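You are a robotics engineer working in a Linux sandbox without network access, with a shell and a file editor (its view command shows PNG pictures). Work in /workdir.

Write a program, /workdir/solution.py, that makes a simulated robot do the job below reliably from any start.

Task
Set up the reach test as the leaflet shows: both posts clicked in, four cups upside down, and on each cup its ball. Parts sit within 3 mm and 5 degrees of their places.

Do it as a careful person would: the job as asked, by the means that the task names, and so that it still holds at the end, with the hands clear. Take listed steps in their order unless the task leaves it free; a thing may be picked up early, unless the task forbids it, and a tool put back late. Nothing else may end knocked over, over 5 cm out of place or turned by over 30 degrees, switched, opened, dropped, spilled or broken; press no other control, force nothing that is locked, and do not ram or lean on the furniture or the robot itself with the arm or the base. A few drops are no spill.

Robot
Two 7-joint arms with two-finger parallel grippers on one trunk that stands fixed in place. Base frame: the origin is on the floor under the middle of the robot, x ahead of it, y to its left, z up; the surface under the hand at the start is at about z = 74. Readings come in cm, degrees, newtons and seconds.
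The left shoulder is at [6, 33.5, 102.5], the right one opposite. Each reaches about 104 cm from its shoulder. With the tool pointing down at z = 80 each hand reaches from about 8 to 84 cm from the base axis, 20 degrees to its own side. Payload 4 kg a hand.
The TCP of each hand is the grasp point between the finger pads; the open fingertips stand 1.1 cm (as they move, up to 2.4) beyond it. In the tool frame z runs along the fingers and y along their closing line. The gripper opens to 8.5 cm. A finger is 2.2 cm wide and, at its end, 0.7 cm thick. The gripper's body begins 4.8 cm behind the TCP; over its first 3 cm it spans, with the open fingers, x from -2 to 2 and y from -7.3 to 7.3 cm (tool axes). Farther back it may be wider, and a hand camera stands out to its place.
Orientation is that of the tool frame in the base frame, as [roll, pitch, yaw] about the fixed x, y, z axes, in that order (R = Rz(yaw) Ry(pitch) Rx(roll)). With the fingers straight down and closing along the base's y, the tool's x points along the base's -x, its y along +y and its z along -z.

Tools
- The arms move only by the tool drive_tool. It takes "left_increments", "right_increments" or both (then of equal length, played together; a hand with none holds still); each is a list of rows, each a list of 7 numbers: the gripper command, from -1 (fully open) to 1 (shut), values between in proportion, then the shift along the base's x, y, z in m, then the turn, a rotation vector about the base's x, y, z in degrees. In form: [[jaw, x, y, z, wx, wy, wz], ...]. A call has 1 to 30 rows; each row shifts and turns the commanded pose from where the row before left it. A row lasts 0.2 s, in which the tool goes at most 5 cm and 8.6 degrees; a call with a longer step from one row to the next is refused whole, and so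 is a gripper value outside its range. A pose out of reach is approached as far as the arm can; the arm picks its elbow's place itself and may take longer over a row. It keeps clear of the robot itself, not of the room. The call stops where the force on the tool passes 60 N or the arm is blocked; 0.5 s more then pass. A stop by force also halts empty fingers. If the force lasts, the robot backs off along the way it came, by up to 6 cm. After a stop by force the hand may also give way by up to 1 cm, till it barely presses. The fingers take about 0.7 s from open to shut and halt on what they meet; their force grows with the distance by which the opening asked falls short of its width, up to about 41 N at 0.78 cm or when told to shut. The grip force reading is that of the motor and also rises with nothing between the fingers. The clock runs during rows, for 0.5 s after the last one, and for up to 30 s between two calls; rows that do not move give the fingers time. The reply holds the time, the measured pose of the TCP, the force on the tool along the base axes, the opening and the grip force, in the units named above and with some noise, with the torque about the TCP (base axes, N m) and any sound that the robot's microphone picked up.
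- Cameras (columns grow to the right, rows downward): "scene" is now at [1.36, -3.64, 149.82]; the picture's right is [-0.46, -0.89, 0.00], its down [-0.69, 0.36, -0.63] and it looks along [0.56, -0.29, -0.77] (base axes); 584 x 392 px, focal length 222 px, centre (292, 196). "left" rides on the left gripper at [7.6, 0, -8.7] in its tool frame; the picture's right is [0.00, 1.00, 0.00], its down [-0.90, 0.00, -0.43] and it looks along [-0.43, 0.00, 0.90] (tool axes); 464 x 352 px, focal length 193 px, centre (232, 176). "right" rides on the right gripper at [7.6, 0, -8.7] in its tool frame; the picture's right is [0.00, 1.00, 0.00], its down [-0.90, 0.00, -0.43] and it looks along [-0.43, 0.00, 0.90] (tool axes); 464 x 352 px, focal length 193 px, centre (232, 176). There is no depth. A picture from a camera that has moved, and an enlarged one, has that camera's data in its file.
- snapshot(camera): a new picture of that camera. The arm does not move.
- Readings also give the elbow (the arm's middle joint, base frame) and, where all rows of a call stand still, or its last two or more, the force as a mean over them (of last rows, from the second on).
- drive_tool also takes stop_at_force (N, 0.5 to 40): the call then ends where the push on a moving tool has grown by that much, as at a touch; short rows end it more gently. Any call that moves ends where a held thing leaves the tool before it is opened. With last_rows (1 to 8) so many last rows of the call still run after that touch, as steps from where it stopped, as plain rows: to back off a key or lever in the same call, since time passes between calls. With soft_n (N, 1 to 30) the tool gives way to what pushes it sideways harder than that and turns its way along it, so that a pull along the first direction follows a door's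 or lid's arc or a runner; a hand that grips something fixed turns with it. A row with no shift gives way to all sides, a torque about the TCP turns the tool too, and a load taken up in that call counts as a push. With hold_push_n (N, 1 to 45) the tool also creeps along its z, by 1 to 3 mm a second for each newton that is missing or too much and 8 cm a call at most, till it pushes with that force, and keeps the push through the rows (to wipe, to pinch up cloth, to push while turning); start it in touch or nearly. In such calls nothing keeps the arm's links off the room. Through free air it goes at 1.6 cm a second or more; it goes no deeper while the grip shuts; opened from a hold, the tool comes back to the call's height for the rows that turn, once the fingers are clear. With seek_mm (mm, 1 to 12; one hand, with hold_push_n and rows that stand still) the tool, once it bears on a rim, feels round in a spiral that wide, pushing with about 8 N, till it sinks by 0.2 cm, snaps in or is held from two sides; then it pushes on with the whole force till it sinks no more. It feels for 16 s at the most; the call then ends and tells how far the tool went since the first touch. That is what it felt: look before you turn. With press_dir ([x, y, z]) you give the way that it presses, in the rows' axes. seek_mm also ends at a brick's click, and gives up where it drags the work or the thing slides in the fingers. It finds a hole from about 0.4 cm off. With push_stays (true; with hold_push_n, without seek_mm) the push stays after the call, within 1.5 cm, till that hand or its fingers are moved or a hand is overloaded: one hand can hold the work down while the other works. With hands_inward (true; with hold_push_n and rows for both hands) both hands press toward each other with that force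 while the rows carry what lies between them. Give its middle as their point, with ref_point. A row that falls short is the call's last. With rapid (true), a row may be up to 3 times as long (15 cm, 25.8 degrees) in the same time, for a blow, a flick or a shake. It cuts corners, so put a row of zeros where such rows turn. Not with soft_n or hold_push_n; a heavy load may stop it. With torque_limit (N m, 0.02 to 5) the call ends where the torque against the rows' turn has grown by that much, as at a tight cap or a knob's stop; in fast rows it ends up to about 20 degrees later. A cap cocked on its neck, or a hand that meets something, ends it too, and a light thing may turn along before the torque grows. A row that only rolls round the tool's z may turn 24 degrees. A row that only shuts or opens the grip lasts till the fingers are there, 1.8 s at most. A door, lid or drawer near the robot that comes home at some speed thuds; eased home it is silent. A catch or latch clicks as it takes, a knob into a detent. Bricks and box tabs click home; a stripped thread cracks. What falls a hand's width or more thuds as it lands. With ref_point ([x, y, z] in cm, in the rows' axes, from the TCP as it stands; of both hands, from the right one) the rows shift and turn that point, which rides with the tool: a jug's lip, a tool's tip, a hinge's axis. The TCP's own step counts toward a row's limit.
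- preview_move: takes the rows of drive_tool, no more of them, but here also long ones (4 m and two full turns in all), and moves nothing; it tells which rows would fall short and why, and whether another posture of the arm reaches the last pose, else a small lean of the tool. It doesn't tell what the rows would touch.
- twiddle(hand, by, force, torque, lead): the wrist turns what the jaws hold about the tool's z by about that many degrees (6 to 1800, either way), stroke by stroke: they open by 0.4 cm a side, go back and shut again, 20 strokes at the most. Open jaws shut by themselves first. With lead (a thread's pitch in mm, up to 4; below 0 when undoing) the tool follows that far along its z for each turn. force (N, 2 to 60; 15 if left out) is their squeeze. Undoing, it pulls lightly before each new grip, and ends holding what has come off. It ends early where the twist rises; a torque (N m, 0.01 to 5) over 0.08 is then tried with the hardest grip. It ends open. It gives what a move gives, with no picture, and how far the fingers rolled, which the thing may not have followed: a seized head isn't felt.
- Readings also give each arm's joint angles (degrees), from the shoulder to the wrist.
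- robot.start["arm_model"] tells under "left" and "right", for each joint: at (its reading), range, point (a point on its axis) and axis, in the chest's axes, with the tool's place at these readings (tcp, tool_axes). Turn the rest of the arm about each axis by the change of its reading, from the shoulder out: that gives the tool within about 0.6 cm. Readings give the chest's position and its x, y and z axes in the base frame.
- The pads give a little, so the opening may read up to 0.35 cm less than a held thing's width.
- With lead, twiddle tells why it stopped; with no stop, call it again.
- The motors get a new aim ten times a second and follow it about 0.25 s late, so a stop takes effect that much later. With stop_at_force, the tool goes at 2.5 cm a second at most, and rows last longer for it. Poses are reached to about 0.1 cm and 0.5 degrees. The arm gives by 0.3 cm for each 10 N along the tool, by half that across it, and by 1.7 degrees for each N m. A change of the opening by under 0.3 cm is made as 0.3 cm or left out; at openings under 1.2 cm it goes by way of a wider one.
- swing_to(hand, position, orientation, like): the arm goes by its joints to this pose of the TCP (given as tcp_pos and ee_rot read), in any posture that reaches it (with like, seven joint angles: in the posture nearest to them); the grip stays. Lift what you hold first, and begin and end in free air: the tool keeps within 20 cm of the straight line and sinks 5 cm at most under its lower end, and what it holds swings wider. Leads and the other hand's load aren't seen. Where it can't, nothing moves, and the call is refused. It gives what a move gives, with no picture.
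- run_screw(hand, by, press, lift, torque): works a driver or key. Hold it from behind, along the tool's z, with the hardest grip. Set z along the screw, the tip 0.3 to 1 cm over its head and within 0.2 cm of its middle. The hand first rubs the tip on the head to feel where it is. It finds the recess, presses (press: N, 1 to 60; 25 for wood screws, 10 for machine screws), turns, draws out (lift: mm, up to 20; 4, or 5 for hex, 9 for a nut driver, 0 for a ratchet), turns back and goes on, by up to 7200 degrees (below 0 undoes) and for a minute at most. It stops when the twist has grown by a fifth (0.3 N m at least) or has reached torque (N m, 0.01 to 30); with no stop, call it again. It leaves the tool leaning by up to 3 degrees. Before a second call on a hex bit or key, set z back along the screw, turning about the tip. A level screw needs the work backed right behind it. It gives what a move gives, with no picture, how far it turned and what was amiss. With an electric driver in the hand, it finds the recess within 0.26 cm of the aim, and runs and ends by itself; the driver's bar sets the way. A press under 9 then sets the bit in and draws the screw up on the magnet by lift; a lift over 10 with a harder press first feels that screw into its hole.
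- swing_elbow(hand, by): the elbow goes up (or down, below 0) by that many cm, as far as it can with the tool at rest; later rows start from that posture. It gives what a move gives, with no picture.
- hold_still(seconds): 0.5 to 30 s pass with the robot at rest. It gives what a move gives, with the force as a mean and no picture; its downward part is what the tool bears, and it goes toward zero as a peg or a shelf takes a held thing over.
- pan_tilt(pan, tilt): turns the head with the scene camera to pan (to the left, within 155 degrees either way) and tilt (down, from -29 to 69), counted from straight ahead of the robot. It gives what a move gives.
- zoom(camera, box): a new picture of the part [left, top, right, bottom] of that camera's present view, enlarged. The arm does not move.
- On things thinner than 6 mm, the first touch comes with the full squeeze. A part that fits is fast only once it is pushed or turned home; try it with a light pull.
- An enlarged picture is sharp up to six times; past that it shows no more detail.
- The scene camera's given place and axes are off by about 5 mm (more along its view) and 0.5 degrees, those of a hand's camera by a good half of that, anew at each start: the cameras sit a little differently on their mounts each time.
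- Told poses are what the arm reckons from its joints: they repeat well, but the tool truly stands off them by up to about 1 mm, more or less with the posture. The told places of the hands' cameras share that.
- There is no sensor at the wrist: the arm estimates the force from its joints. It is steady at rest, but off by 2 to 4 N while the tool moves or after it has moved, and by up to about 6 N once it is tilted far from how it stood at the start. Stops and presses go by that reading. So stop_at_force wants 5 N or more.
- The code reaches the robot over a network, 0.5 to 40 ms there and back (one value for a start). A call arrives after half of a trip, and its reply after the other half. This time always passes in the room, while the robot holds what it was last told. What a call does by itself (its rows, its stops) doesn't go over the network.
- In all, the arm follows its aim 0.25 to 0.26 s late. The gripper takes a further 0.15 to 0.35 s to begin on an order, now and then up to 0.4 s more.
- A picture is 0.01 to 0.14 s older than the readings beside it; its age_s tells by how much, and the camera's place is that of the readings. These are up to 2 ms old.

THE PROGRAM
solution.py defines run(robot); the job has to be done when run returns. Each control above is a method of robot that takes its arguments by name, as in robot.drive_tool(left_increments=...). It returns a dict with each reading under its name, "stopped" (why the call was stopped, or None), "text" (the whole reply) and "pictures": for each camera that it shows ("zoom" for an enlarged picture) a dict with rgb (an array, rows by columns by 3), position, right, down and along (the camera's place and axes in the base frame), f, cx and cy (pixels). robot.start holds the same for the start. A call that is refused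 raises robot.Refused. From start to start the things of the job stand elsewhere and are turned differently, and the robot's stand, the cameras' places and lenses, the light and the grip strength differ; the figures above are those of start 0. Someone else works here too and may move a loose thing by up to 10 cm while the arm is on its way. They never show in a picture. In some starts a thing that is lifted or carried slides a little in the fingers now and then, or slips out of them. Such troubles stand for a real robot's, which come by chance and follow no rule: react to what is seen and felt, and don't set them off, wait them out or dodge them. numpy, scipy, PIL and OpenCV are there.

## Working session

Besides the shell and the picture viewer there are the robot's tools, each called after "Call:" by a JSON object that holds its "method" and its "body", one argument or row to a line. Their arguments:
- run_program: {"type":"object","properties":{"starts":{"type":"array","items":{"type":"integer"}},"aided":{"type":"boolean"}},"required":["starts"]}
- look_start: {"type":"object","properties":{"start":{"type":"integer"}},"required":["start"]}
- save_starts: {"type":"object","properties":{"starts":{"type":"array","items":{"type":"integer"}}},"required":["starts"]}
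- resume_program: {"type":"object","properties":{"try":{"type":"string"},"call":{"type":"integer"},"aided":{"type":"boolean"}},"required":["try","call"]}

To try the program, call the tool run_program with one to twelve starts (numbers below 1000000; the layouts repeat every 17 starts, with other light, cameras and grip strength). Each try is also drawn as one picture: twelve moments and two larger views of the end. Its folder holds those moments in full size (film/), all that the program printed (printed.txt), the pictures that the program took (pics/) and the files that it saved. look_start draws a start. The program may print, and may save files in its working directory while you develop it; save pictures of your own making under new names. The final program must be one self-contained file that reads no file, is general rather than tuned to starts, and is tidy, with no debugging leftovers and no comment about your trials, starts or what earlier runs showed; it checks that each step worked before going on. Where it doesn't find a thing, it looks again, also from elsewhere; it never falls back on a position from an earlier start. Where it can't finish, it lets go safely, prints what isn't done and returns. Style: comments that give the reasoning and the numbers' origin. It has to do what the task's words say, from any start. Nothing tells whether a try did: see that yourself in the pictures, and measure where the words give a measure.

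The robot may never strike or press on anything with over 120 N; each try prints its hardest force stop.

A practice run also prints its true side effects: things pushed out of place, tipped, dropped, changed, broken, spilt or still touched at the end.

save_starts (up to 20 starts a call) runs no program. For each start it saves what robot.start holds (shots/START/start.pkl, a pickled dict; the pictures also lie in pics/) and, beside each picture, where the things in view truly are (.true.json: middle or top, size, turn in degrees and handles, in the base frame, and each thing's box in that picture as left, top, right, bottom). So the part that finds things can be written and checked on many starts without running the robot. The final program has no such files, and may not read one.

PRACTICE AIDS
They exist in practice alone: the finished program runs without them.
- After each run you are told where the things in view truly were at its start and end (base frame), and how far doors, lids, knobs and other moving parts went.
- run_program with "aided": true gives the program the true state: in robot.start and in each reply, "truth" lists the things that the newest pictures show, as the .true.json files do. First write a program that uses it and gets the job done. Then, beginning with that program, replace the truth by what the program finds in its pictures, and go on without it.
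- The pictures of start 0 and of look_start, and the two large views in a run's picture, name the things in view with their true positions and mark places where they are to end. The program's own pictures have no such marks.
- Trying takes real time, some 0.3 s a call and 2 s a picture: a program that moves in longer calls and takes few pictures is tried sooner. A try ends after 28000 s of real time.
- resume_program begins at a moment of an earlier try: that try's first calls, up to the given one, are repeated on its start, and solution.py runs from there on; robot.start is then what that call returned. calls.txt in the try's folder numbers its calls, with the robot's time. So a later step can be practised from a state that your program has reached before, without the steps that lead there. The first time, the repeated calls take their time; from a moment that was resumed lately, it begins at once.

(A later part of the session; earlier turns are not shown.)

Call:
{"method": "run_program", "body": {
  "starts": [340,341,342,343,344,345,346,347,348,349,350,351],
  "aided": false
}}

```text
start 340: the program ran to its end; ended at 533 s after 336 calls; force stops 0; side effects: none; picture: runs/064_start340/film.png
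truly, at the start (base frame, cm): target cup middle [47.7, 6.0, 76.2], turned 93.0 degrees; target ball middle [38.7, -18.4, 76.0], turned -66.0 degrees; target cup middle [68.5, 3.7, 76.2], turned 121.0 degrees; target ball middle [69.6, -24.4, 76.0], turned 69.0 degrees; target cup middle [60.4, 5.0, 76.2], turned 103.0 degrees; target ball middle [54.4, -23.8, 76.0], turned -176.0 degrees; target cup middle [36.0, 1.9, 76.2], turned 92.0 degrees; target ball middle [64.5, -40.6, 76.0], turned 0.0 degrees; short post middle [37.4, -7.3, 76.6], turned 106.0 degrees; tall post middle [67.0, -14.5, 75.9], turned 140.0 degrees; gripper finger middle [49.1, 29.0, 75.8], turned -90.0 degrees; gripper finger middle [53.9, 29.0, 75.8], turned -90.0 degrees; finger stand middle [51.5, 29.5, 74.7], turned -90.0 degrees; ball holder middle [59.0, -30.5, 74.5], turned -90.0 degrees; joint pin middle [48.9, 38.5, 74.8], turned -90.0 degrees; gripper palm middle [68.5, 27.7, 76.3], turned -90.0 degrees
truly, at the end (base frame, cm): target cup middle [52.7, -3.2, 77.4], turned 97.0 degrees; target ball middle [52.8, -3.1, 81.6], turned -108.0 degrees; target cup middle [59.3, -8.4, 81.8], turned 110.0 degrees; target ball middle [59.3, -8.4, 86.0], turned 93.0 degrees; target cup middle [52.8, -13.7, 77.4], turned 95.0 degrees; target ball middle [52.8, -13.7, 81.6], turned -159.0 degrees; target cup middle [59.3, -18.7, 85.2], turned 38.0 degrees; target ball middle [59.4, -18.8, 89.4], turned 17.0 degrees; short post middle [59.4, -8.4, 77.8], turned -91.0 degrees; tall post middle [59.4, -18.8, 79.5], turned 90.0 degrees; gripper finger middle [53.9, 29.0, 75.8], turned -90.0 degrees; gripper finger middle [49.1, 29.0, 75.8], turned -90.0 degrees; joint pin middle [48.9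, 38.5, 74.8], turned -90.0 degrees; finger stand middle [51.5, 29.5, 74.7], turned -90.0 degrees; ball holder middle [59.0, -30.5, 74.5], turned -90.0 degrees; joint pin middle [48.9, 43.5, 74.8], turned -90.0 degrees
The reach test is set up.

start 341: the program ran to its end; ended at 524 s after 319 calls; force stops 0; side effects: none; picture: runs/064_start341/film.png
truly, at the start (base frame, cm): target cup middle [53.4, -0.3, 76.2], turned 87.0 degrees; target ball middle [46.9, -28.7, 76.0], turned -156.0 degrees; target cup middle [74.3, 4.6, 76.2], turned 65.0 degrees; target ball middle [46.4, -9.9, 76.0], turned -173.0 degrees; target cup middle [61.1, 4.5, 76.2], turned 90.0 degrees; target ball middle [70.8, -44.2, 76.0], turned 80.0 degrees; target cup middle [63.3, 14.6, 76.2], turned 112.0 degrees; target ball middle [36.6, -31.2, 76.0], turned 83.0 degrees; short post middle [73.9, -4.0, 76.6], turned -145.0 degrees; tall post middle [69.7, -27.5, 75.9], turned -145.0 degrees; gripper finger middle [54.1, 24.0, 75.8], turned -90.0 degrees; gripper finger middle [58.9, 24.0, 75.8], turned -90.0 degrees; finger stand middle [56.5, 24.5, 74.7], turned -90.0 degrees; joint pin middle [53.9, 33.5, 74.8], turned -90.0 degrees; joint pin middle [53.9, 38.5, 74.8], turned -90.0 degrees; ball holder middle [64.0, -35.5, 74.5], turned -90.0 degrees
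truly, at the end (base frame, cm): target cup middle [57.7, -8.1, 77.4], turned 97.0 degrees; target ball middle [57.7, -8.1, 81.6], turned -139.0 degrees; target cup middle [64.4, -13.5, 81.8], turned 44.0 degrees; target ball middle [64.3, -13.4, 86.0], turned -170.0 degrees; target cup middle [57.8, -18.6, 77.4], turned 66.0 degrees; target ball middle [57.9, -18.5, 81.6], turned 67.0 degrees; target cup middle [64.5, -23.7, 85.2], turned 103.0 degrees; target ball middle [64.3, -23.8, 89.4], turned 82.0 degrees; short post middle [64.4, -13.4, 77.8], turned -92.0 degrees; tall post middle [64.4, -23.8, 79.5], turned 91.0 degrees; gripper finger middle [54.1, 24.0, 75.8], turned -90.0 degrees; joint pin middle [53.9, 33.5, 74.8], turned -90.0 degrees; joint pin middle [53.9, 38.5, 74.8], turned -90.0 degrees; gripper finger middle [58.9, 24.0, 75.8], turned -90.0 degrees; small servo middle [53.0, 43.5, 75.2], turned -90.0 degrees; finger stand middle [56.5, 24.5, 74.7], turned -90.0 degrees
The reach test is set up.

start 342: the program ran to its end; ended at 436 s after 285 calls; force stops 0; side effects: none; picture: runs/064_start342/film.png
truly, at the start (base frame, cm): target cup middle [36.9, -0.8, 76.2], turned 86.0 degrees; target ball middle [70.0, -32.4, 76.0], turned 178.0 degrees; target cup middle [64.3, 15.1, 76.2], turned 108.0 degrees; target ball middle [50.1, -41.0, 76.0], turned 65.0 degrees; target cup middle [59.5, 4.8, 76.2], turned 94.0 degrees; target ball middle [61.5, -45.3, 76.0], turned -167.0 degrees; target cup middle [52.3, 10.9, 76.2], turned 88.0 degrees; target ball middle [43.1, -37.2, 76.0], turned -76.0 degrees; short post middle [69.3, -0.7, 76.6], turned -74.0 degrees; tall post middle [40.4, -11.7, 75.9], turned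 -29.0 degrees; ball holder middle [50.6, -26.2, 74.5], turned -93.0 degrees; gripper finger middle [49.1, 29.0, 75.8], turned -90.0 degrees; gripper finger middle [53.9, 29.0, 75.8], turned -90.0 degrees; finger stand middle [51.5, 29.5, 74.7], turned -90.0 degrees; joint pin middle [48.9, 38.5, 74.8], turned -90.0 degrees; gripper palm middle [68.5, 27.7, 76.3], turned -90.0 degrees
truly, at the end (base frame, cm): target cup middle [52.9, -3.1, 77.4], turned 128.0 degrees; target ball middle [52.8, -3.2, 81.6], turned 179.0 degrees; target cup middle [59.4, -8.5, 81.8], turned 100.0 degrees; target ball middle [59.4, -8.4, 86.0], turned 135.0 degrees; target cup middle [52.9, -13.6, 77.4], turned 87.0 degrees; target ball middle [52.9, -13.5, 81.6], turned -176.0 degrees; target cup middle [59.4, -18.7, 85.2], turned 48.0 degrees; target ball middle [59.4, -18.8, 89.4], turned -50.0 degrees; short post middle [59.4, -8.4, 77.8], turned -89.0 degrees; tall post middle [59.4, -18.8, 79.5], turned 91.0 degrees; gripper finger middle [53.9, 29.0, 75.8], turned -90.0 degrees; gripper finger middle [49.1, 29.0, 75.8], turned -90.0 degrees; joint pin middle [48.9, 38.5, 74.8], turned -90.0 degrees; finger stand middle [51.5, 29.5, 74.7], turned -90.0 degrees; ball holder middle [50.6, -26.2, 74.5], turned -93.0 degrees; joint pin middle [48.9, 43.5, 74.8], turned -90.0 degrees
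The reach test is set up.

start 343: the program ran to its end; ended at 536 s after 347 calls; force stops 0; side effects: none; picture: runs/064_start343/film.png
truly, at the start (base frame, cm): target cup middle [52.9, -0.5, 76.2], turned 106.0 degrees; target ball middle [81.7, -14.1, 76.0], turned -72.0 degrees; target cup middle [74.4, 9.4, 76.2], turned 116.0 degrees; target ball middle [42.5, -43.7, 76.0], turned 178.0 degrees; target cup middle [67.0, 4.8, 76.2], turned 92.0 degrees; target ball middle [70.9, -3.4, 76.0], turned 157.0 degrees; target cup middle [51.6, 8.4, 76.2], turned 106.0 degrees; target ball middle [71.4, -45.6, 76.0], turned 179.0 degrees; short post middle [51.8, -12.7, 76.6], turned 20.0 degrees; tall post middle [75.8, -22.3, 75.9], turned -159.0 degrees; ball holder middle [64.0, -35.5, 74.5], turned -90.0 degrees; gripper finger middle [54.1, 23.9, 75.8], turned -90.0 degrees; gripper finger middle [58.9, 23.9, 75.8], turned -90.0 degrees; finger stand middle [56.5, 24.5, 74.7], turned -90.0 degrees; joint pin middle [54.0, 33.5, 74.8], turned -90.0 degrees; joint pin middle [54.0, 38.5, 74.8], turned -90.0 degrees
truly, at the end (base frame, cm): target cup middle [57.8, -8.2, 77.4], turned 100.0 degrees; target ball middle [57.8, -8.2, 81.6], turned -6.0 degrees; target cup middle [64.5, -13.4, 81.8], turned 78.0 degrees; target ball middle [64.4, -13.4, 86.0], turned -144.0 degrees; target cup middle [57.9, -18.7, 77.4], turned 72.0 degrees; target ball middle [57.8, -18.6, 81.6], turned 147.0 degrees; target cup middle [64.3, -23.7, 85.2], turned 88.0 degrees; target ball middle [64.4, -23.7, 89.4], turned 151.0 degrees; short post middle [64.4, -13.4, 77.8], turned 0.0 degrees; tall post middle [64.4, -23.8, 79.5], turned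 -180.0 degrees; gripper finger middle [54.1, 23.9, 75.8], turned -90.0 degrees; joint pin middle [54.0, 33.5, 74.8], turned -90.0 degrees; joint pin middle [54.0, 38.5, 74.8], turned -90.0 degrees; gripper finger middle [58.9, 23.9, 75.8], turned -90.0 degrees; small servo middle [53.0, 43.5, 75.2], turned -90.0 degrees; finger stand middle [56.5, 24.5, 74.7], turned -90.0 degrees
Pink ball: its seat isn't as it should be.
The reach test is set up.

start 344: the program ran to its end; ended at 497 s after 337 calls; force stops 0; side effects: none; picture: runs/064_start344/film.png
truly, at the start (base frame, cm): target cup middle [38.7, -1.3, 76.2], turned 63.0 degrees; target ball middle [65.2, -2.4, 76.0], turned 110.0 degrees; target cup middle [68.5, 10.0, 76.2], turned 86.0 degrees; target ball middle [72.9, -39.0, 76.0], turned 103.0 degrees; target cup middle [59.5, 11.2, 76.2], turned 98.0 degrees; target ball middle [37.0, -33.6, 76.0], turned 53.0 degrees; target cup middle [50.1, 9.9, 76.2], turned 92.0 degrees; target ball middle [45.6, -24.0, 76.0], turned -161.0 degrees; short post middle [47.7, -1.5, 76.6], turned 169.0 degrees; tall post middle [65.8, -14.3, 75.9], turned 95.0 degrees; gripper finger middle [49.1, 28.9, 75.8], turned -90.0 degrees; gripper finger middle [53.9, 28.9, 75.8], turned -90.0 degrees; finger stand middle [51.5, 29.5, 74.7], turned -90.0 degrees; joint pin middle [49.0, 38.5, 74.8], turned -90.0 degrees; joint pin middle [49.0, 43.5, 74.8], turned -90.0 degrees; gripper palm middle [68.5, 27.6, 76.3], turned -90.0 degrees
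truly, at the end (base frame, cm): target cup middle [52.9, -3.2, 77.4], turned 99.0 degrees; target ball middle [52.9, -3.1, 81.6], turned 93.0 degrees; target cup middle [59.3, -8.5, 81.8], turned 93.0 degrees; target ball middle [59.5, -8.4, 86.0], turned 65.0 degrees; target cup middle [52.8, -13.6, 77.4], turned 66.0 degrees; target ball middle [52.7, -13.5, 81.6], turned 23.0 degrees; target cup middle [59.4, -18.8, 85.2], turned 34.0 degrees; target ball middle [59.4, -18.8, 89.4], turned 141.0 degrees; short post middle [59.4, -8.4, 77.8], turned -180.0 degrees; tall post middle [59.4, -18.8, 79.5], turned 89.0 degrees; gripper finger middle [53.9, 28.9, 75.8], turned -90.0 degrees; gripper finger middle [49.1, 28.9, 75.8], turned -90.0 degrees; joint pin middle [49.0, 38.5, 74.8], turned -90.0 degrees; finger stand middle [51.5, 29.5, 74.7], turned -90.0 degrees; ball holder middle [59.0, -30.5, 74.5], turned -90.0 degrees; joint pin middle [49.0, 43.5, 74.8], turned -90.0 degrees
The reach test is set up.

start 345: the program ran to its end; ended at 589 s after 373 calls; force stops 0; side effects: none; picture: runs/064_start345/film.png
truly, at the start (base frame, cm): target cup middle [52.0, 6.1, 76.2], turned 83.0 degrees; target ball middle [70.4, -16.1, 76.0], turned 55.0 degrees; target cup middle [63.7, 15.7, 76.2], turned 58.0 degrees; target ball middle [45.2, -15.4, 76.0], turned -105.0 degrees; target cup middle [63.3, 7.8, 76.2], turned 92.0 degrees; target ball middle [71.7, -38.8, 76.0], turned 48.0 degrees; target cup middle [42.3, 6.4, 76.2], turned 78.0 degrees; target ball middle [68.9, -22.8, 76.0], turned 10.0 degrees; short post middle [67.5, -2.1, 76.6], turned -107.0 degrees; tall post middle [44.2, -6.7, 75.9], turned -160.0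 degrees; gripper finger middle [53.9, 29.0, 75.8], turned -90.0 degrees; gripper finger middle [49.1, 29.0, 75.8], turned -90.0 degrees; finger stand middle [51.5, 29.5, 74.7], turned -90.0 degrees; joint pin middle [48.9, 38.5, 74.8], turned -90.0 degrees; joint pin middle [48.9, 43.5, 74.8], turned -90.0 degrees; forearm link middle [68.5, 39.8, 76.4], turned -90.0 degrees
truly, at the end (base frame, cm): target cup middle [52.7, -3.3, 77.4], turned 94.0 degrees; target ball middle [52.7, -3.2, 81.6], turned 84.0 degrees; target cup middle [59.4, -8.4, 81.8], turned 50.0 degrees; target ball middle [59.4, -8.3, 86.0], turned -89.0 degrees; target cup middle [52.8, -13.6, 77.4], turned 57.0 degrees; target ball middle [52.9, -13.6, 81.6], turned 47.0 degrees; target cup middle [59.4, -18.7, 85.2], turned 28.0 degrees; target ball middle [59.3, -18.8, 89.4], turned 9.0 degrees; short post middle [59.4, -8.4, 77.8], turned -90.0 degrees; tall post middle [59.4, -18.8, 79.5], turned -179.0 degrees; gripper finger middle [53.9, 29.0, 75.8], turned -90.0 degrees; gripper finger middle [49.1, 29.0, 75.8], turned -90.0 degrees; joint pin middle [48.9, 38.5, 74.8], turned -90.0 degrees; finger stand middle [51.5, 29.5, 74.7], turned -90.0 degrees; ball holder middle [59.0, -30.5, 74.5], turned -90.0 degrees; joint pin middle [48.9, 43.5, 74.8], turned -90.0 degrees
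Tall post: it isn't seen in the hand.
The black cup isn't seen in its place.
The reach test is set up.

start 346: the program ran to its end; ended at 676 s after 417 calls; force stops 0; side effects: none; picture: runs/064_start346/film.png
truly, at the start (base frame, cm): target cup middle [48.9, 6.3, 76.2], turned 89.0 degrees; target ball middle [46.1, -42.0, 76.0], turned -109.0 degrees; target cup middle [57.4, 13.0, 76.2], turned 103.0 degrees; target ball middle [66.0, -25.2, 76.0], turned 42.0 degrees; target cup middle [69.6, -4.1, 76.2], turned 88.0 degrees; target ball middle [59.7, -39.3, 76.0], turned 72.0 degrees; target cup middle [45.2, 16.7, 76.2], turned 74.0 degrees; target ball middle [43.0, -12.8, 76.0], turned 18.0 degrees; short post middle [70.5, -16.9, 76.6], turned 56.0 degrees; tall post middle [70.0, 8.1, 75.9], turned 135.0 degrees; ball holder middle [59.0, -30.5, 74.5], turned -90.0 degrees; gripper finger middle [49.1, 29.0, 75.8], turned -90.0 degrees; gripper finger middle [53.9, 29.0, 75.8], turned -90.0 degrees; finger stand middle [51.5, 29.5, 74.7], turned -90.0 degrees; joint pin middle [48.9, 38.5, 74.8], turned -90.0 degrees; gripper palm middle [68.5, 27.7, 76.3], turned -90.0 degrees
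truly, at the end (base frame, cm): target cup middle [52.8, -3.2, 77.4], turned 94.0 degrees; target ball middle [52.9, -3.1, 81.6], turned -78.0 degrees; target cup middle [59.4, -8.2, 81.8], turned 115.0 degrees; target ball middle [59.4, -8.3, 86.0], turned 56.0 degrees; target cup middle [52.8, -13.6, 77.4], turned 83.0 degrees; target ball middle [52.9, -13.6, 81.6], turned 75.0 degrees; target cup middle [59.4, -18.7, 85.2], turned 69.0 degrees; target ball middle [59.3, -18.8, 89.4], turned 13.0 degrees; short post middle [59.4, -8.4, 77.8], turned 179.0 degrees; tall post middle [59.4, -18.8, 79.5], turned 90.0 degrees; gripper finger middle [53.9, 29.0, 75.8], turned -90.0 degrees; gripper finger middle [49.1, 29.0, 75.8], turned -90.0 degrees; joint pin middle [48.9, 38.5, 74.8], turned -90.0 degrees; finger stand middle [51.5, 29.5, 74.7], turned -90.0 degrees; ball holder middle [59.0, -30.5, 74.5], turned -90.0 degrees; joint pin middle [48.9, 43.5, 74.8], turned -90.0 degrees
Short post: the right arm's swing was stopped: stopped (right hand): the held thing left the tool; the commanded pose is now the measured one.
Short post: it doesn't settle on its seat.
The reach test is set up.

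start 347: the program ran to its end; ended at 466 s after 311 calls; force stops 0; side effects: none; picture: runs/064_start347/film.png
truly, at the start (base frame, cm): target cup middle [40.2, 3.6, 76.2], turned 91.0 degrees; target ball middle [53.8, -24.1, 76.0], turned -7.0 degrees; target cup middle [68.1, 10.7, 76.2], turned 95.0 degrees; target ball middle [37.5, -30.3, 76.0], turned 56.0 degrees; target cup middle [59.4, 10.7, 76.2], turned 77.0 degrees; target ball middle [52.6, -38.8, 76.0], turned -86.0 degrees; target cup middle [46.0, 11.6, 76.2], turned 112.0 degrees; target ball middle [69.3, -41.0, 76.0], turned -128.0 degrees; short post middle [64.8, -6.1, 76.6], turned -34.0 degrees; tall post middle [69.8, -20.4, 75.9], turned 77.0 degrees; gripper finger middle [49.1, 29.0, 75.8], turned -90.0 degrees; ball holder middle [59.0, -30.5, 74.5], turned -90.0 degrees; gripper finger middle [53.9, 29.0, 75.8], turned -90.0 degrees; finger stand middle [51.5, 29.5, 74.7], turned -90.0 degrees; joint pin middle [48.9, 38.5, 74.8], turned -90.0 degrees; joint pin middle [48.9, 43.5, 74.8], turned -90.0 degrees
truly, at the end (base frame, cm): target cup middle [52.7, -3.1, 77.4], turned 126.0 degrees; target ball middle [52.8, -3.1, 81.6], turned 9.0 degrees; target cup middle [59.4, -8.5, 81.8], turned 85.0 degrees; target ball middle [59.4, -8.5, 86.0], turned 97.0 degrees; target cup middle [52.8, -13.6, 77.4], turned 56.0 degrees; target ball middle [52.8, -13.6, 81.6], turned -79.0 degrees; target cup middle [59.3, -18.7, 85.2], turned 59.0 degrees; target ball middle [59.4, -18.7, 89.4], turned -121.0 degrees; short post middle [59.4, -8.4, 77.8], turned -91.0 degrees; tall post middle [59.4, -18.8, 79.5], turned 90.0 degrees; gripper finger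 middle [53.9, 29.0, 75.8], turned -90.0 degrees; gripper finger middle [49.1, 29.0, 75.8], turned -90.0 degrees; joint pin middle [48.9, 38.5, 74.8], turned -90.0 degrees; finger stand middle [51.5, 29.5, 74.7], turned -90.0 degrees; ball holder middle [59.0, -30.5, 74.5], turned -90.0 degrees; joint pin middle [48.9, 43.5, 74.8], turned -90.0 degrees
The reach test is set up.

start 348: the program ran to its end; ended at 503 s after 306 calls; force stops 0; side effects: none; picture: runs/064_start348/film.png
truly, at the start (base frame, cm): target cup middle [47.1, -5.6, 76.2], turned 64.0 degrees; target ball middle [74.9, 1.0, 76.0], turned -83.0 degrees; target cup middle [74.4, 9.5, 76.2], turned 124.0 degrees; target ball middle [69.3, -28.7, 76.0], turned -178.0 degrees; target cup middle [55.5, -0.2, 76.2], turned 85.0 degrees; target ball middle [47.1, -16.1, 76.0], turned 90.0 degrees; target cup middle [57.8, 11.9, 76.2], turned 124.0 degrees; target ball middle [38.5, -22.3, 76.0], turned -171.0 degrees; short post middle [69.2, -11.6, 76.6], turned -169.0 degrees; tall post middle [68.4, -46.0, 75.9], turned -48.0 degrees; gripper finger middle [54.1, 23.9, 75.8], turned -90.0 degrees; gripper finger middle [58.9, 23.9, 75.8], turned -90.0 degrees; finger stand middle [56.5, 24.5, 74.7], turned -90.0 degrees; joint pin middle [54.0, 33.5, 74.8], turned -90.0 degrees; joint pin middle [54.0, 38.5, 74.8], turned -90.0 degrees; small servo middle [53.0, 43.5, 75.2], turned -90.0 degrees
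truly, at the end (base frame, cm): target cup middle [57.9, -8.1, 77.4], turned 85.0 degrees; target ball middle [58.0, -8.2, 81.6], turned -128.0 degrees; target cup middle [64.4, -13.5, 81.8], turned 101.0 degrees; target ball middle [64.3, -13.4, 86.0], turned -171.0 degrees; target cup middle [57.9, -18.6, 77.4], turned 91.0 degrees; target ball middle [57.9, -18.6, 81.6], turned 137.0 degrees; target cup middle [64.4, -23.9, 85.2], turned 70.0 degrees; target ball middle [64.4, -23.8, 89.4], turned 174.0 degrees; short post middle [64.4, -13.4, 77.8], turned -179.0 degrees; tall post middle [64.4, -23.8, 79.5], turned 180.0 degrees; gripper finger middle [54.1, 23.9, 75.8], turned -90.0 degrees; joint pin middle [54.0, 33.5, 74.8], turned -90.0 degrees; joint pin middle [54.0, 38.5, 74.8], turned -90.0 degrees; gripper finger middle [58.9, 23.9, 75.8], turned -90.0 degrees; small servo middle [53.0, 43.5, 75.2], turned -90.0 degrees; finger stand middle [56.5, 24.5, 74.7], turned -90.0 degrees
The reach test is set up.

start 349: the program ran to its end; ended at 506 s after 315 calls; force stops 0; side effects: none; picture: runs/064_start349/film.png
truly, at the start (base frame, cm): target cup middle [41.0, -1.4, 76.2], turned 75.0 degrees; target ball middle [52.3, -23.8, 76.0], turned -57.0 degrees; target cup middle [61.3, 13.3, 76.2], turned 83.0 degrees; target ball middle [57.8, -37.3, 76.0], turned 107.0 degrees; target cup middle [60.0, 5.8, 76.2], turned 93.0 degrees; target ball middle [29.8, -13.6, 76.0], turned -59.0 degrees; target cup middle [44.1, 10.0, 76.2], turned 123.0 degrees; target ball middle [50.2, -40.7, 76.0], turned 171.0 degrees; short post middle [64.5, -2.5, 76.6], turned 142.0 degrees; tall post middle [67.8, -20.9, 75.9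], turned 40.0 degrees; gripper finger middle [49.1, 29.0, 75.8], turned -90.0 degrees; gripper finger middle [53.9, 29.0, 75.8], turned -90.0 degrees; finger stand middle [51.5, 29.5, 74.7], turned -90.0 degrees; ball holder middle [59.0, -30.5, 74.5], turned -90.0 degrees; joint pin middle [48.9, 38.5, 74.8], turned -90.0 degrees; gripper palm middle [68.5, 27.7, 76.3], turned -90.0 degrees
truly, at the end (base frame, cm): target cup middle [52.8, -3.1, 77.4], turned 79.0 degrees; target ball middle [52.8, -3.2, 81.6], turned -43.0 degrees; target cup middle [59.4, -8.5, 81.8], turned 78.0 degrees; target ball middle [59.3, -8.4, 86.0], turned 148.0 degrees; target cup middle [52.9, -13.6, 77.4], turned 88.0 degrees; target ball middle [52.9, -13.5, 81.6], turned -119.0 degrees; target cup middle [59.4, -18.8, 85.2], turned 105.0 degrees; target ball middle [59.4, -18.8, 89.4], turned 177.0 degrees; short post middle [59.4, -8.4, 77.8], turned 89.0 degrees; tall post middle [59.4, -18.8, 79.5], turned 90.0 degrees; gripper finger middle [53.9, 29.0, 75.8], turned -90.0 degrees; gripper finger middle [49.1, 29.0, 75.8], turned -90.0 degrees; joint pin middle [48.9, 38.5, 74.8], turned -90.0 degrees; finger stand middle [51.5, 29.5, 74.7], turned -90.0 degrees; ball holder middle [59.0, -30.5, 74.5], turned -90.0 degrees; joint pin middle [48.9, 43.5, 74.8], turned -90.0 degrees
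Red cup: it is no longer where it was.
The reach test is set up.

start 350: the program ran to its end; ended at 585 s after 347 calls; force stops 0; side effects: none; picture: runs/064_start350/film.png
truly, at the start (base frame, cm): target cup middle [43.6, 5.7, 76.2], turned 111.0 degrees; target ball middle [68.9, -19.3, 76.0], turned -99.0 degrees; target cup middle [62.2, 13.8, 76.2], turned 78.0 degrees; target ball middle [68.9, -42.1, 76.0], turned -115.0 degrees; target cup middle [69.2, 4.7, 76.2], turned 116.0 degrees; target ball middle [53.5, -23.8, 76.0], turned 173.0 degrees; target cup middle [53.6, 4.4, 76.2], turned 89.0 degrees; target ball middle [43.0, -8.4, 76.0], turned -118.0 degrees; short post middle [67.5, -4.7, 76.6], turned 47.0 degrees; tall post middle [35.6, -16.4, 75.9], turned 89.0 degrees; gripper finger middle [49.1, 29.0, 75.8], turned -90.0 degrees; gripper finger middle [53.9, 29.0, 75.8], turned -90.0 degrees; finger stand middle [51.5, 29.5, 74.7], turned -90.0 degrees; gripper palm middle [68.5, 27.7, 76.3], turned -90.0 degrees; joint pin middle [48.9, 38.5, 74.8], turned -90.0 degrees; ball holder middle [59.0, -30.5, 74.5], turned -90.0 degrees
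truly, at the end (base frame, cm): target cup middle [52.8, -3.3, 77.4], turned 132.0 degrees; target ball middle [52.7, -3.2, 81.6], turned -100.0 degrees; target cup middle [59.5, -8.4, 81.8], turned 73.0 degrees; target ball middle [59.3, -8.3, 86.0], turned -79.0 degrees; target cup middle [52.7, -13.6, 77.4], turned -57.0 degrees; target ball middle [52.9, -13.6, 81.6], turned -171.0 degrees; target cup middle [59.5, -18.7, 85.2], turned 54.0 degrees; target ball middle [59.3, -18.8, 89.4], turned -145.0 degrees; short post middle [59.4, -8.4, 77.8], turned -1.0 degrees; tall post middle [59.4, -18.8, 79.5], turned 89.0 degrees; gripper finger middle [53.9, 29.0, 75.8], turned -90.0 degrees; gripper finger middle [49.1, 29.0, 75.8], turned -90.0 degrees; joint pin middle [48.9, 38.5, 74.8], turned -90.0 degrees; finger stand middle [51.5, 29.5, 74.7], turned -90.0 degrees; ball holder middle [59.0, -30.5, 74.5], turned -90.0 degrees; joint pin middle [48.9, 43.5, 74.8], turned -90.0 degrees
Purple cup: the left arm's swing was stopped: stopped (left hand): the held thing left the tool; the commanded pose is now the measured one.
The reach test is set up.

start 351: the program ran to its end; ended at 508 s after 316 calls; force stops 0; side effects: none; picture: runs/064_start351/film.png
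truly, at the start (base frame, cm): target cup middle [51.7, 5.6, 76.2], turned 83.0 degrees; target ball middle [71.3, -9.8, 76.0], turned -35.0 degrees; target cup middle [71.1, 12.8, 76.2], turned 76.0 degrees; target ball middle [52.4, -40.6, 76.0], turned -118.0 degrees; target cup middle [61.5, 6.1, 76.2], turned 93.0 degrees; target ball middle [43.5, -19.4, 76.0], turned -1.0 degrees; target cup middle [43.5, 13.4, 76.2], turned 110.0 degrees; target ball middle [35.9, -11.5, 76.0], turned 33.0 degrees; short post middle [40.5, -2.2, 76.6], turned 41.0 degrees; tall post middle [72.5, -40.2, 75.9], turned 65.0 degrees; gripper finger middle [49.1, 29.0, 75.8], turned -90.0 degrees; gripper finger middle [53.9, 29.0, 75.8], turned -90.0 degrees; finger stand middle [51.5, 29.5, 74.7], turned -90.0 degrees; joint pin middle [48.9, 38.5, 74.8], turned -90.0 degrees; joint pin middle [48.9, 43.5, 74.8], turned -90.0 degrees; ball holder middle [59.0, -30.5, 74.5], turned -90.0 degrees
truly, at the end (base frame, cm): target cup middle [52.8, -3.1, 77.4], turned 59.0 degrees; target ball middle [52.9, -3.2, 81.6], turned 11.0 degrees; target cup middle [59.4, -8.3, 81.8], turned 36.0 degrees; target ball middle [59.4, -8.3, 86.0], turned -139.0 degrees; target cup middle [52.8, -13.6, 77.4], turned 86.0 degrees; target ball middle [52.9, -13.5, 81.6], turned -26.0 degrees; target cup middle [59.4, -18.7, 85.2], turned 82.0 degrees; target ball middle [59.5, -18.7, 89.4], turned -32.0 degrees; short post middle [59.4, -8.4, 77.8], turned -180.0 degrees; tall post middle [59.4, -18.8, 79.5], turned 90.0 degrees; gripper finger middle [53.9, 29.0, 75.8], turned -90.0 degrees; gripper finger middle [49.1, 29.0, 75.8], turned -90.0 degrees; joint pin middle [48.9, 38.5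, 74.8], turned -90.0 degrees; finger stand middle [51.5, 29.5, 74.7], turned -90.0 degrees; ball holder middle [59.0, -30.5, 74.5], turned -90.0 degrees; joint pin middle [48.9, 43.5, 74.8], turned -90.0 degrees
The reach test is set up.
```

```bash
cd /workdir && md5sum solution.py && wc solution.py && ls | head -50 && ls -d tries/* 2>/dev/null | tail -5
```

```text
7bf9725800ceadfc922e93c47d75e70b  solution.py
 1745 11449 92938 solution.py
__pycache__
base.py
body.py
dev.py
dims.py
ed.py
inject.off
inject.off2
lg.sh
lib.py
mk.sh
pics
pk.py
resume.txt
runs
sel.py
sh.py
shots
solution.py
src
start0
stats.py
t_all.py
t_b3.py
t_b4.py
t_b5.py
t_b6.py
t_black.py
t_black2.py
t_cand.py
t_carry.py
t_err.py
t_fall.py
t_find.py
t_fit.py
t_grip.py
t_held.py
t_leg.py
t_mc.py
t_mc2.py
t_p1.py
t_plan.py
t_prof.py
t_seq.py
t_show.py
t_state.py
t_survey.py
t_twist.py
t_twist2.py
t_twist3.py
```

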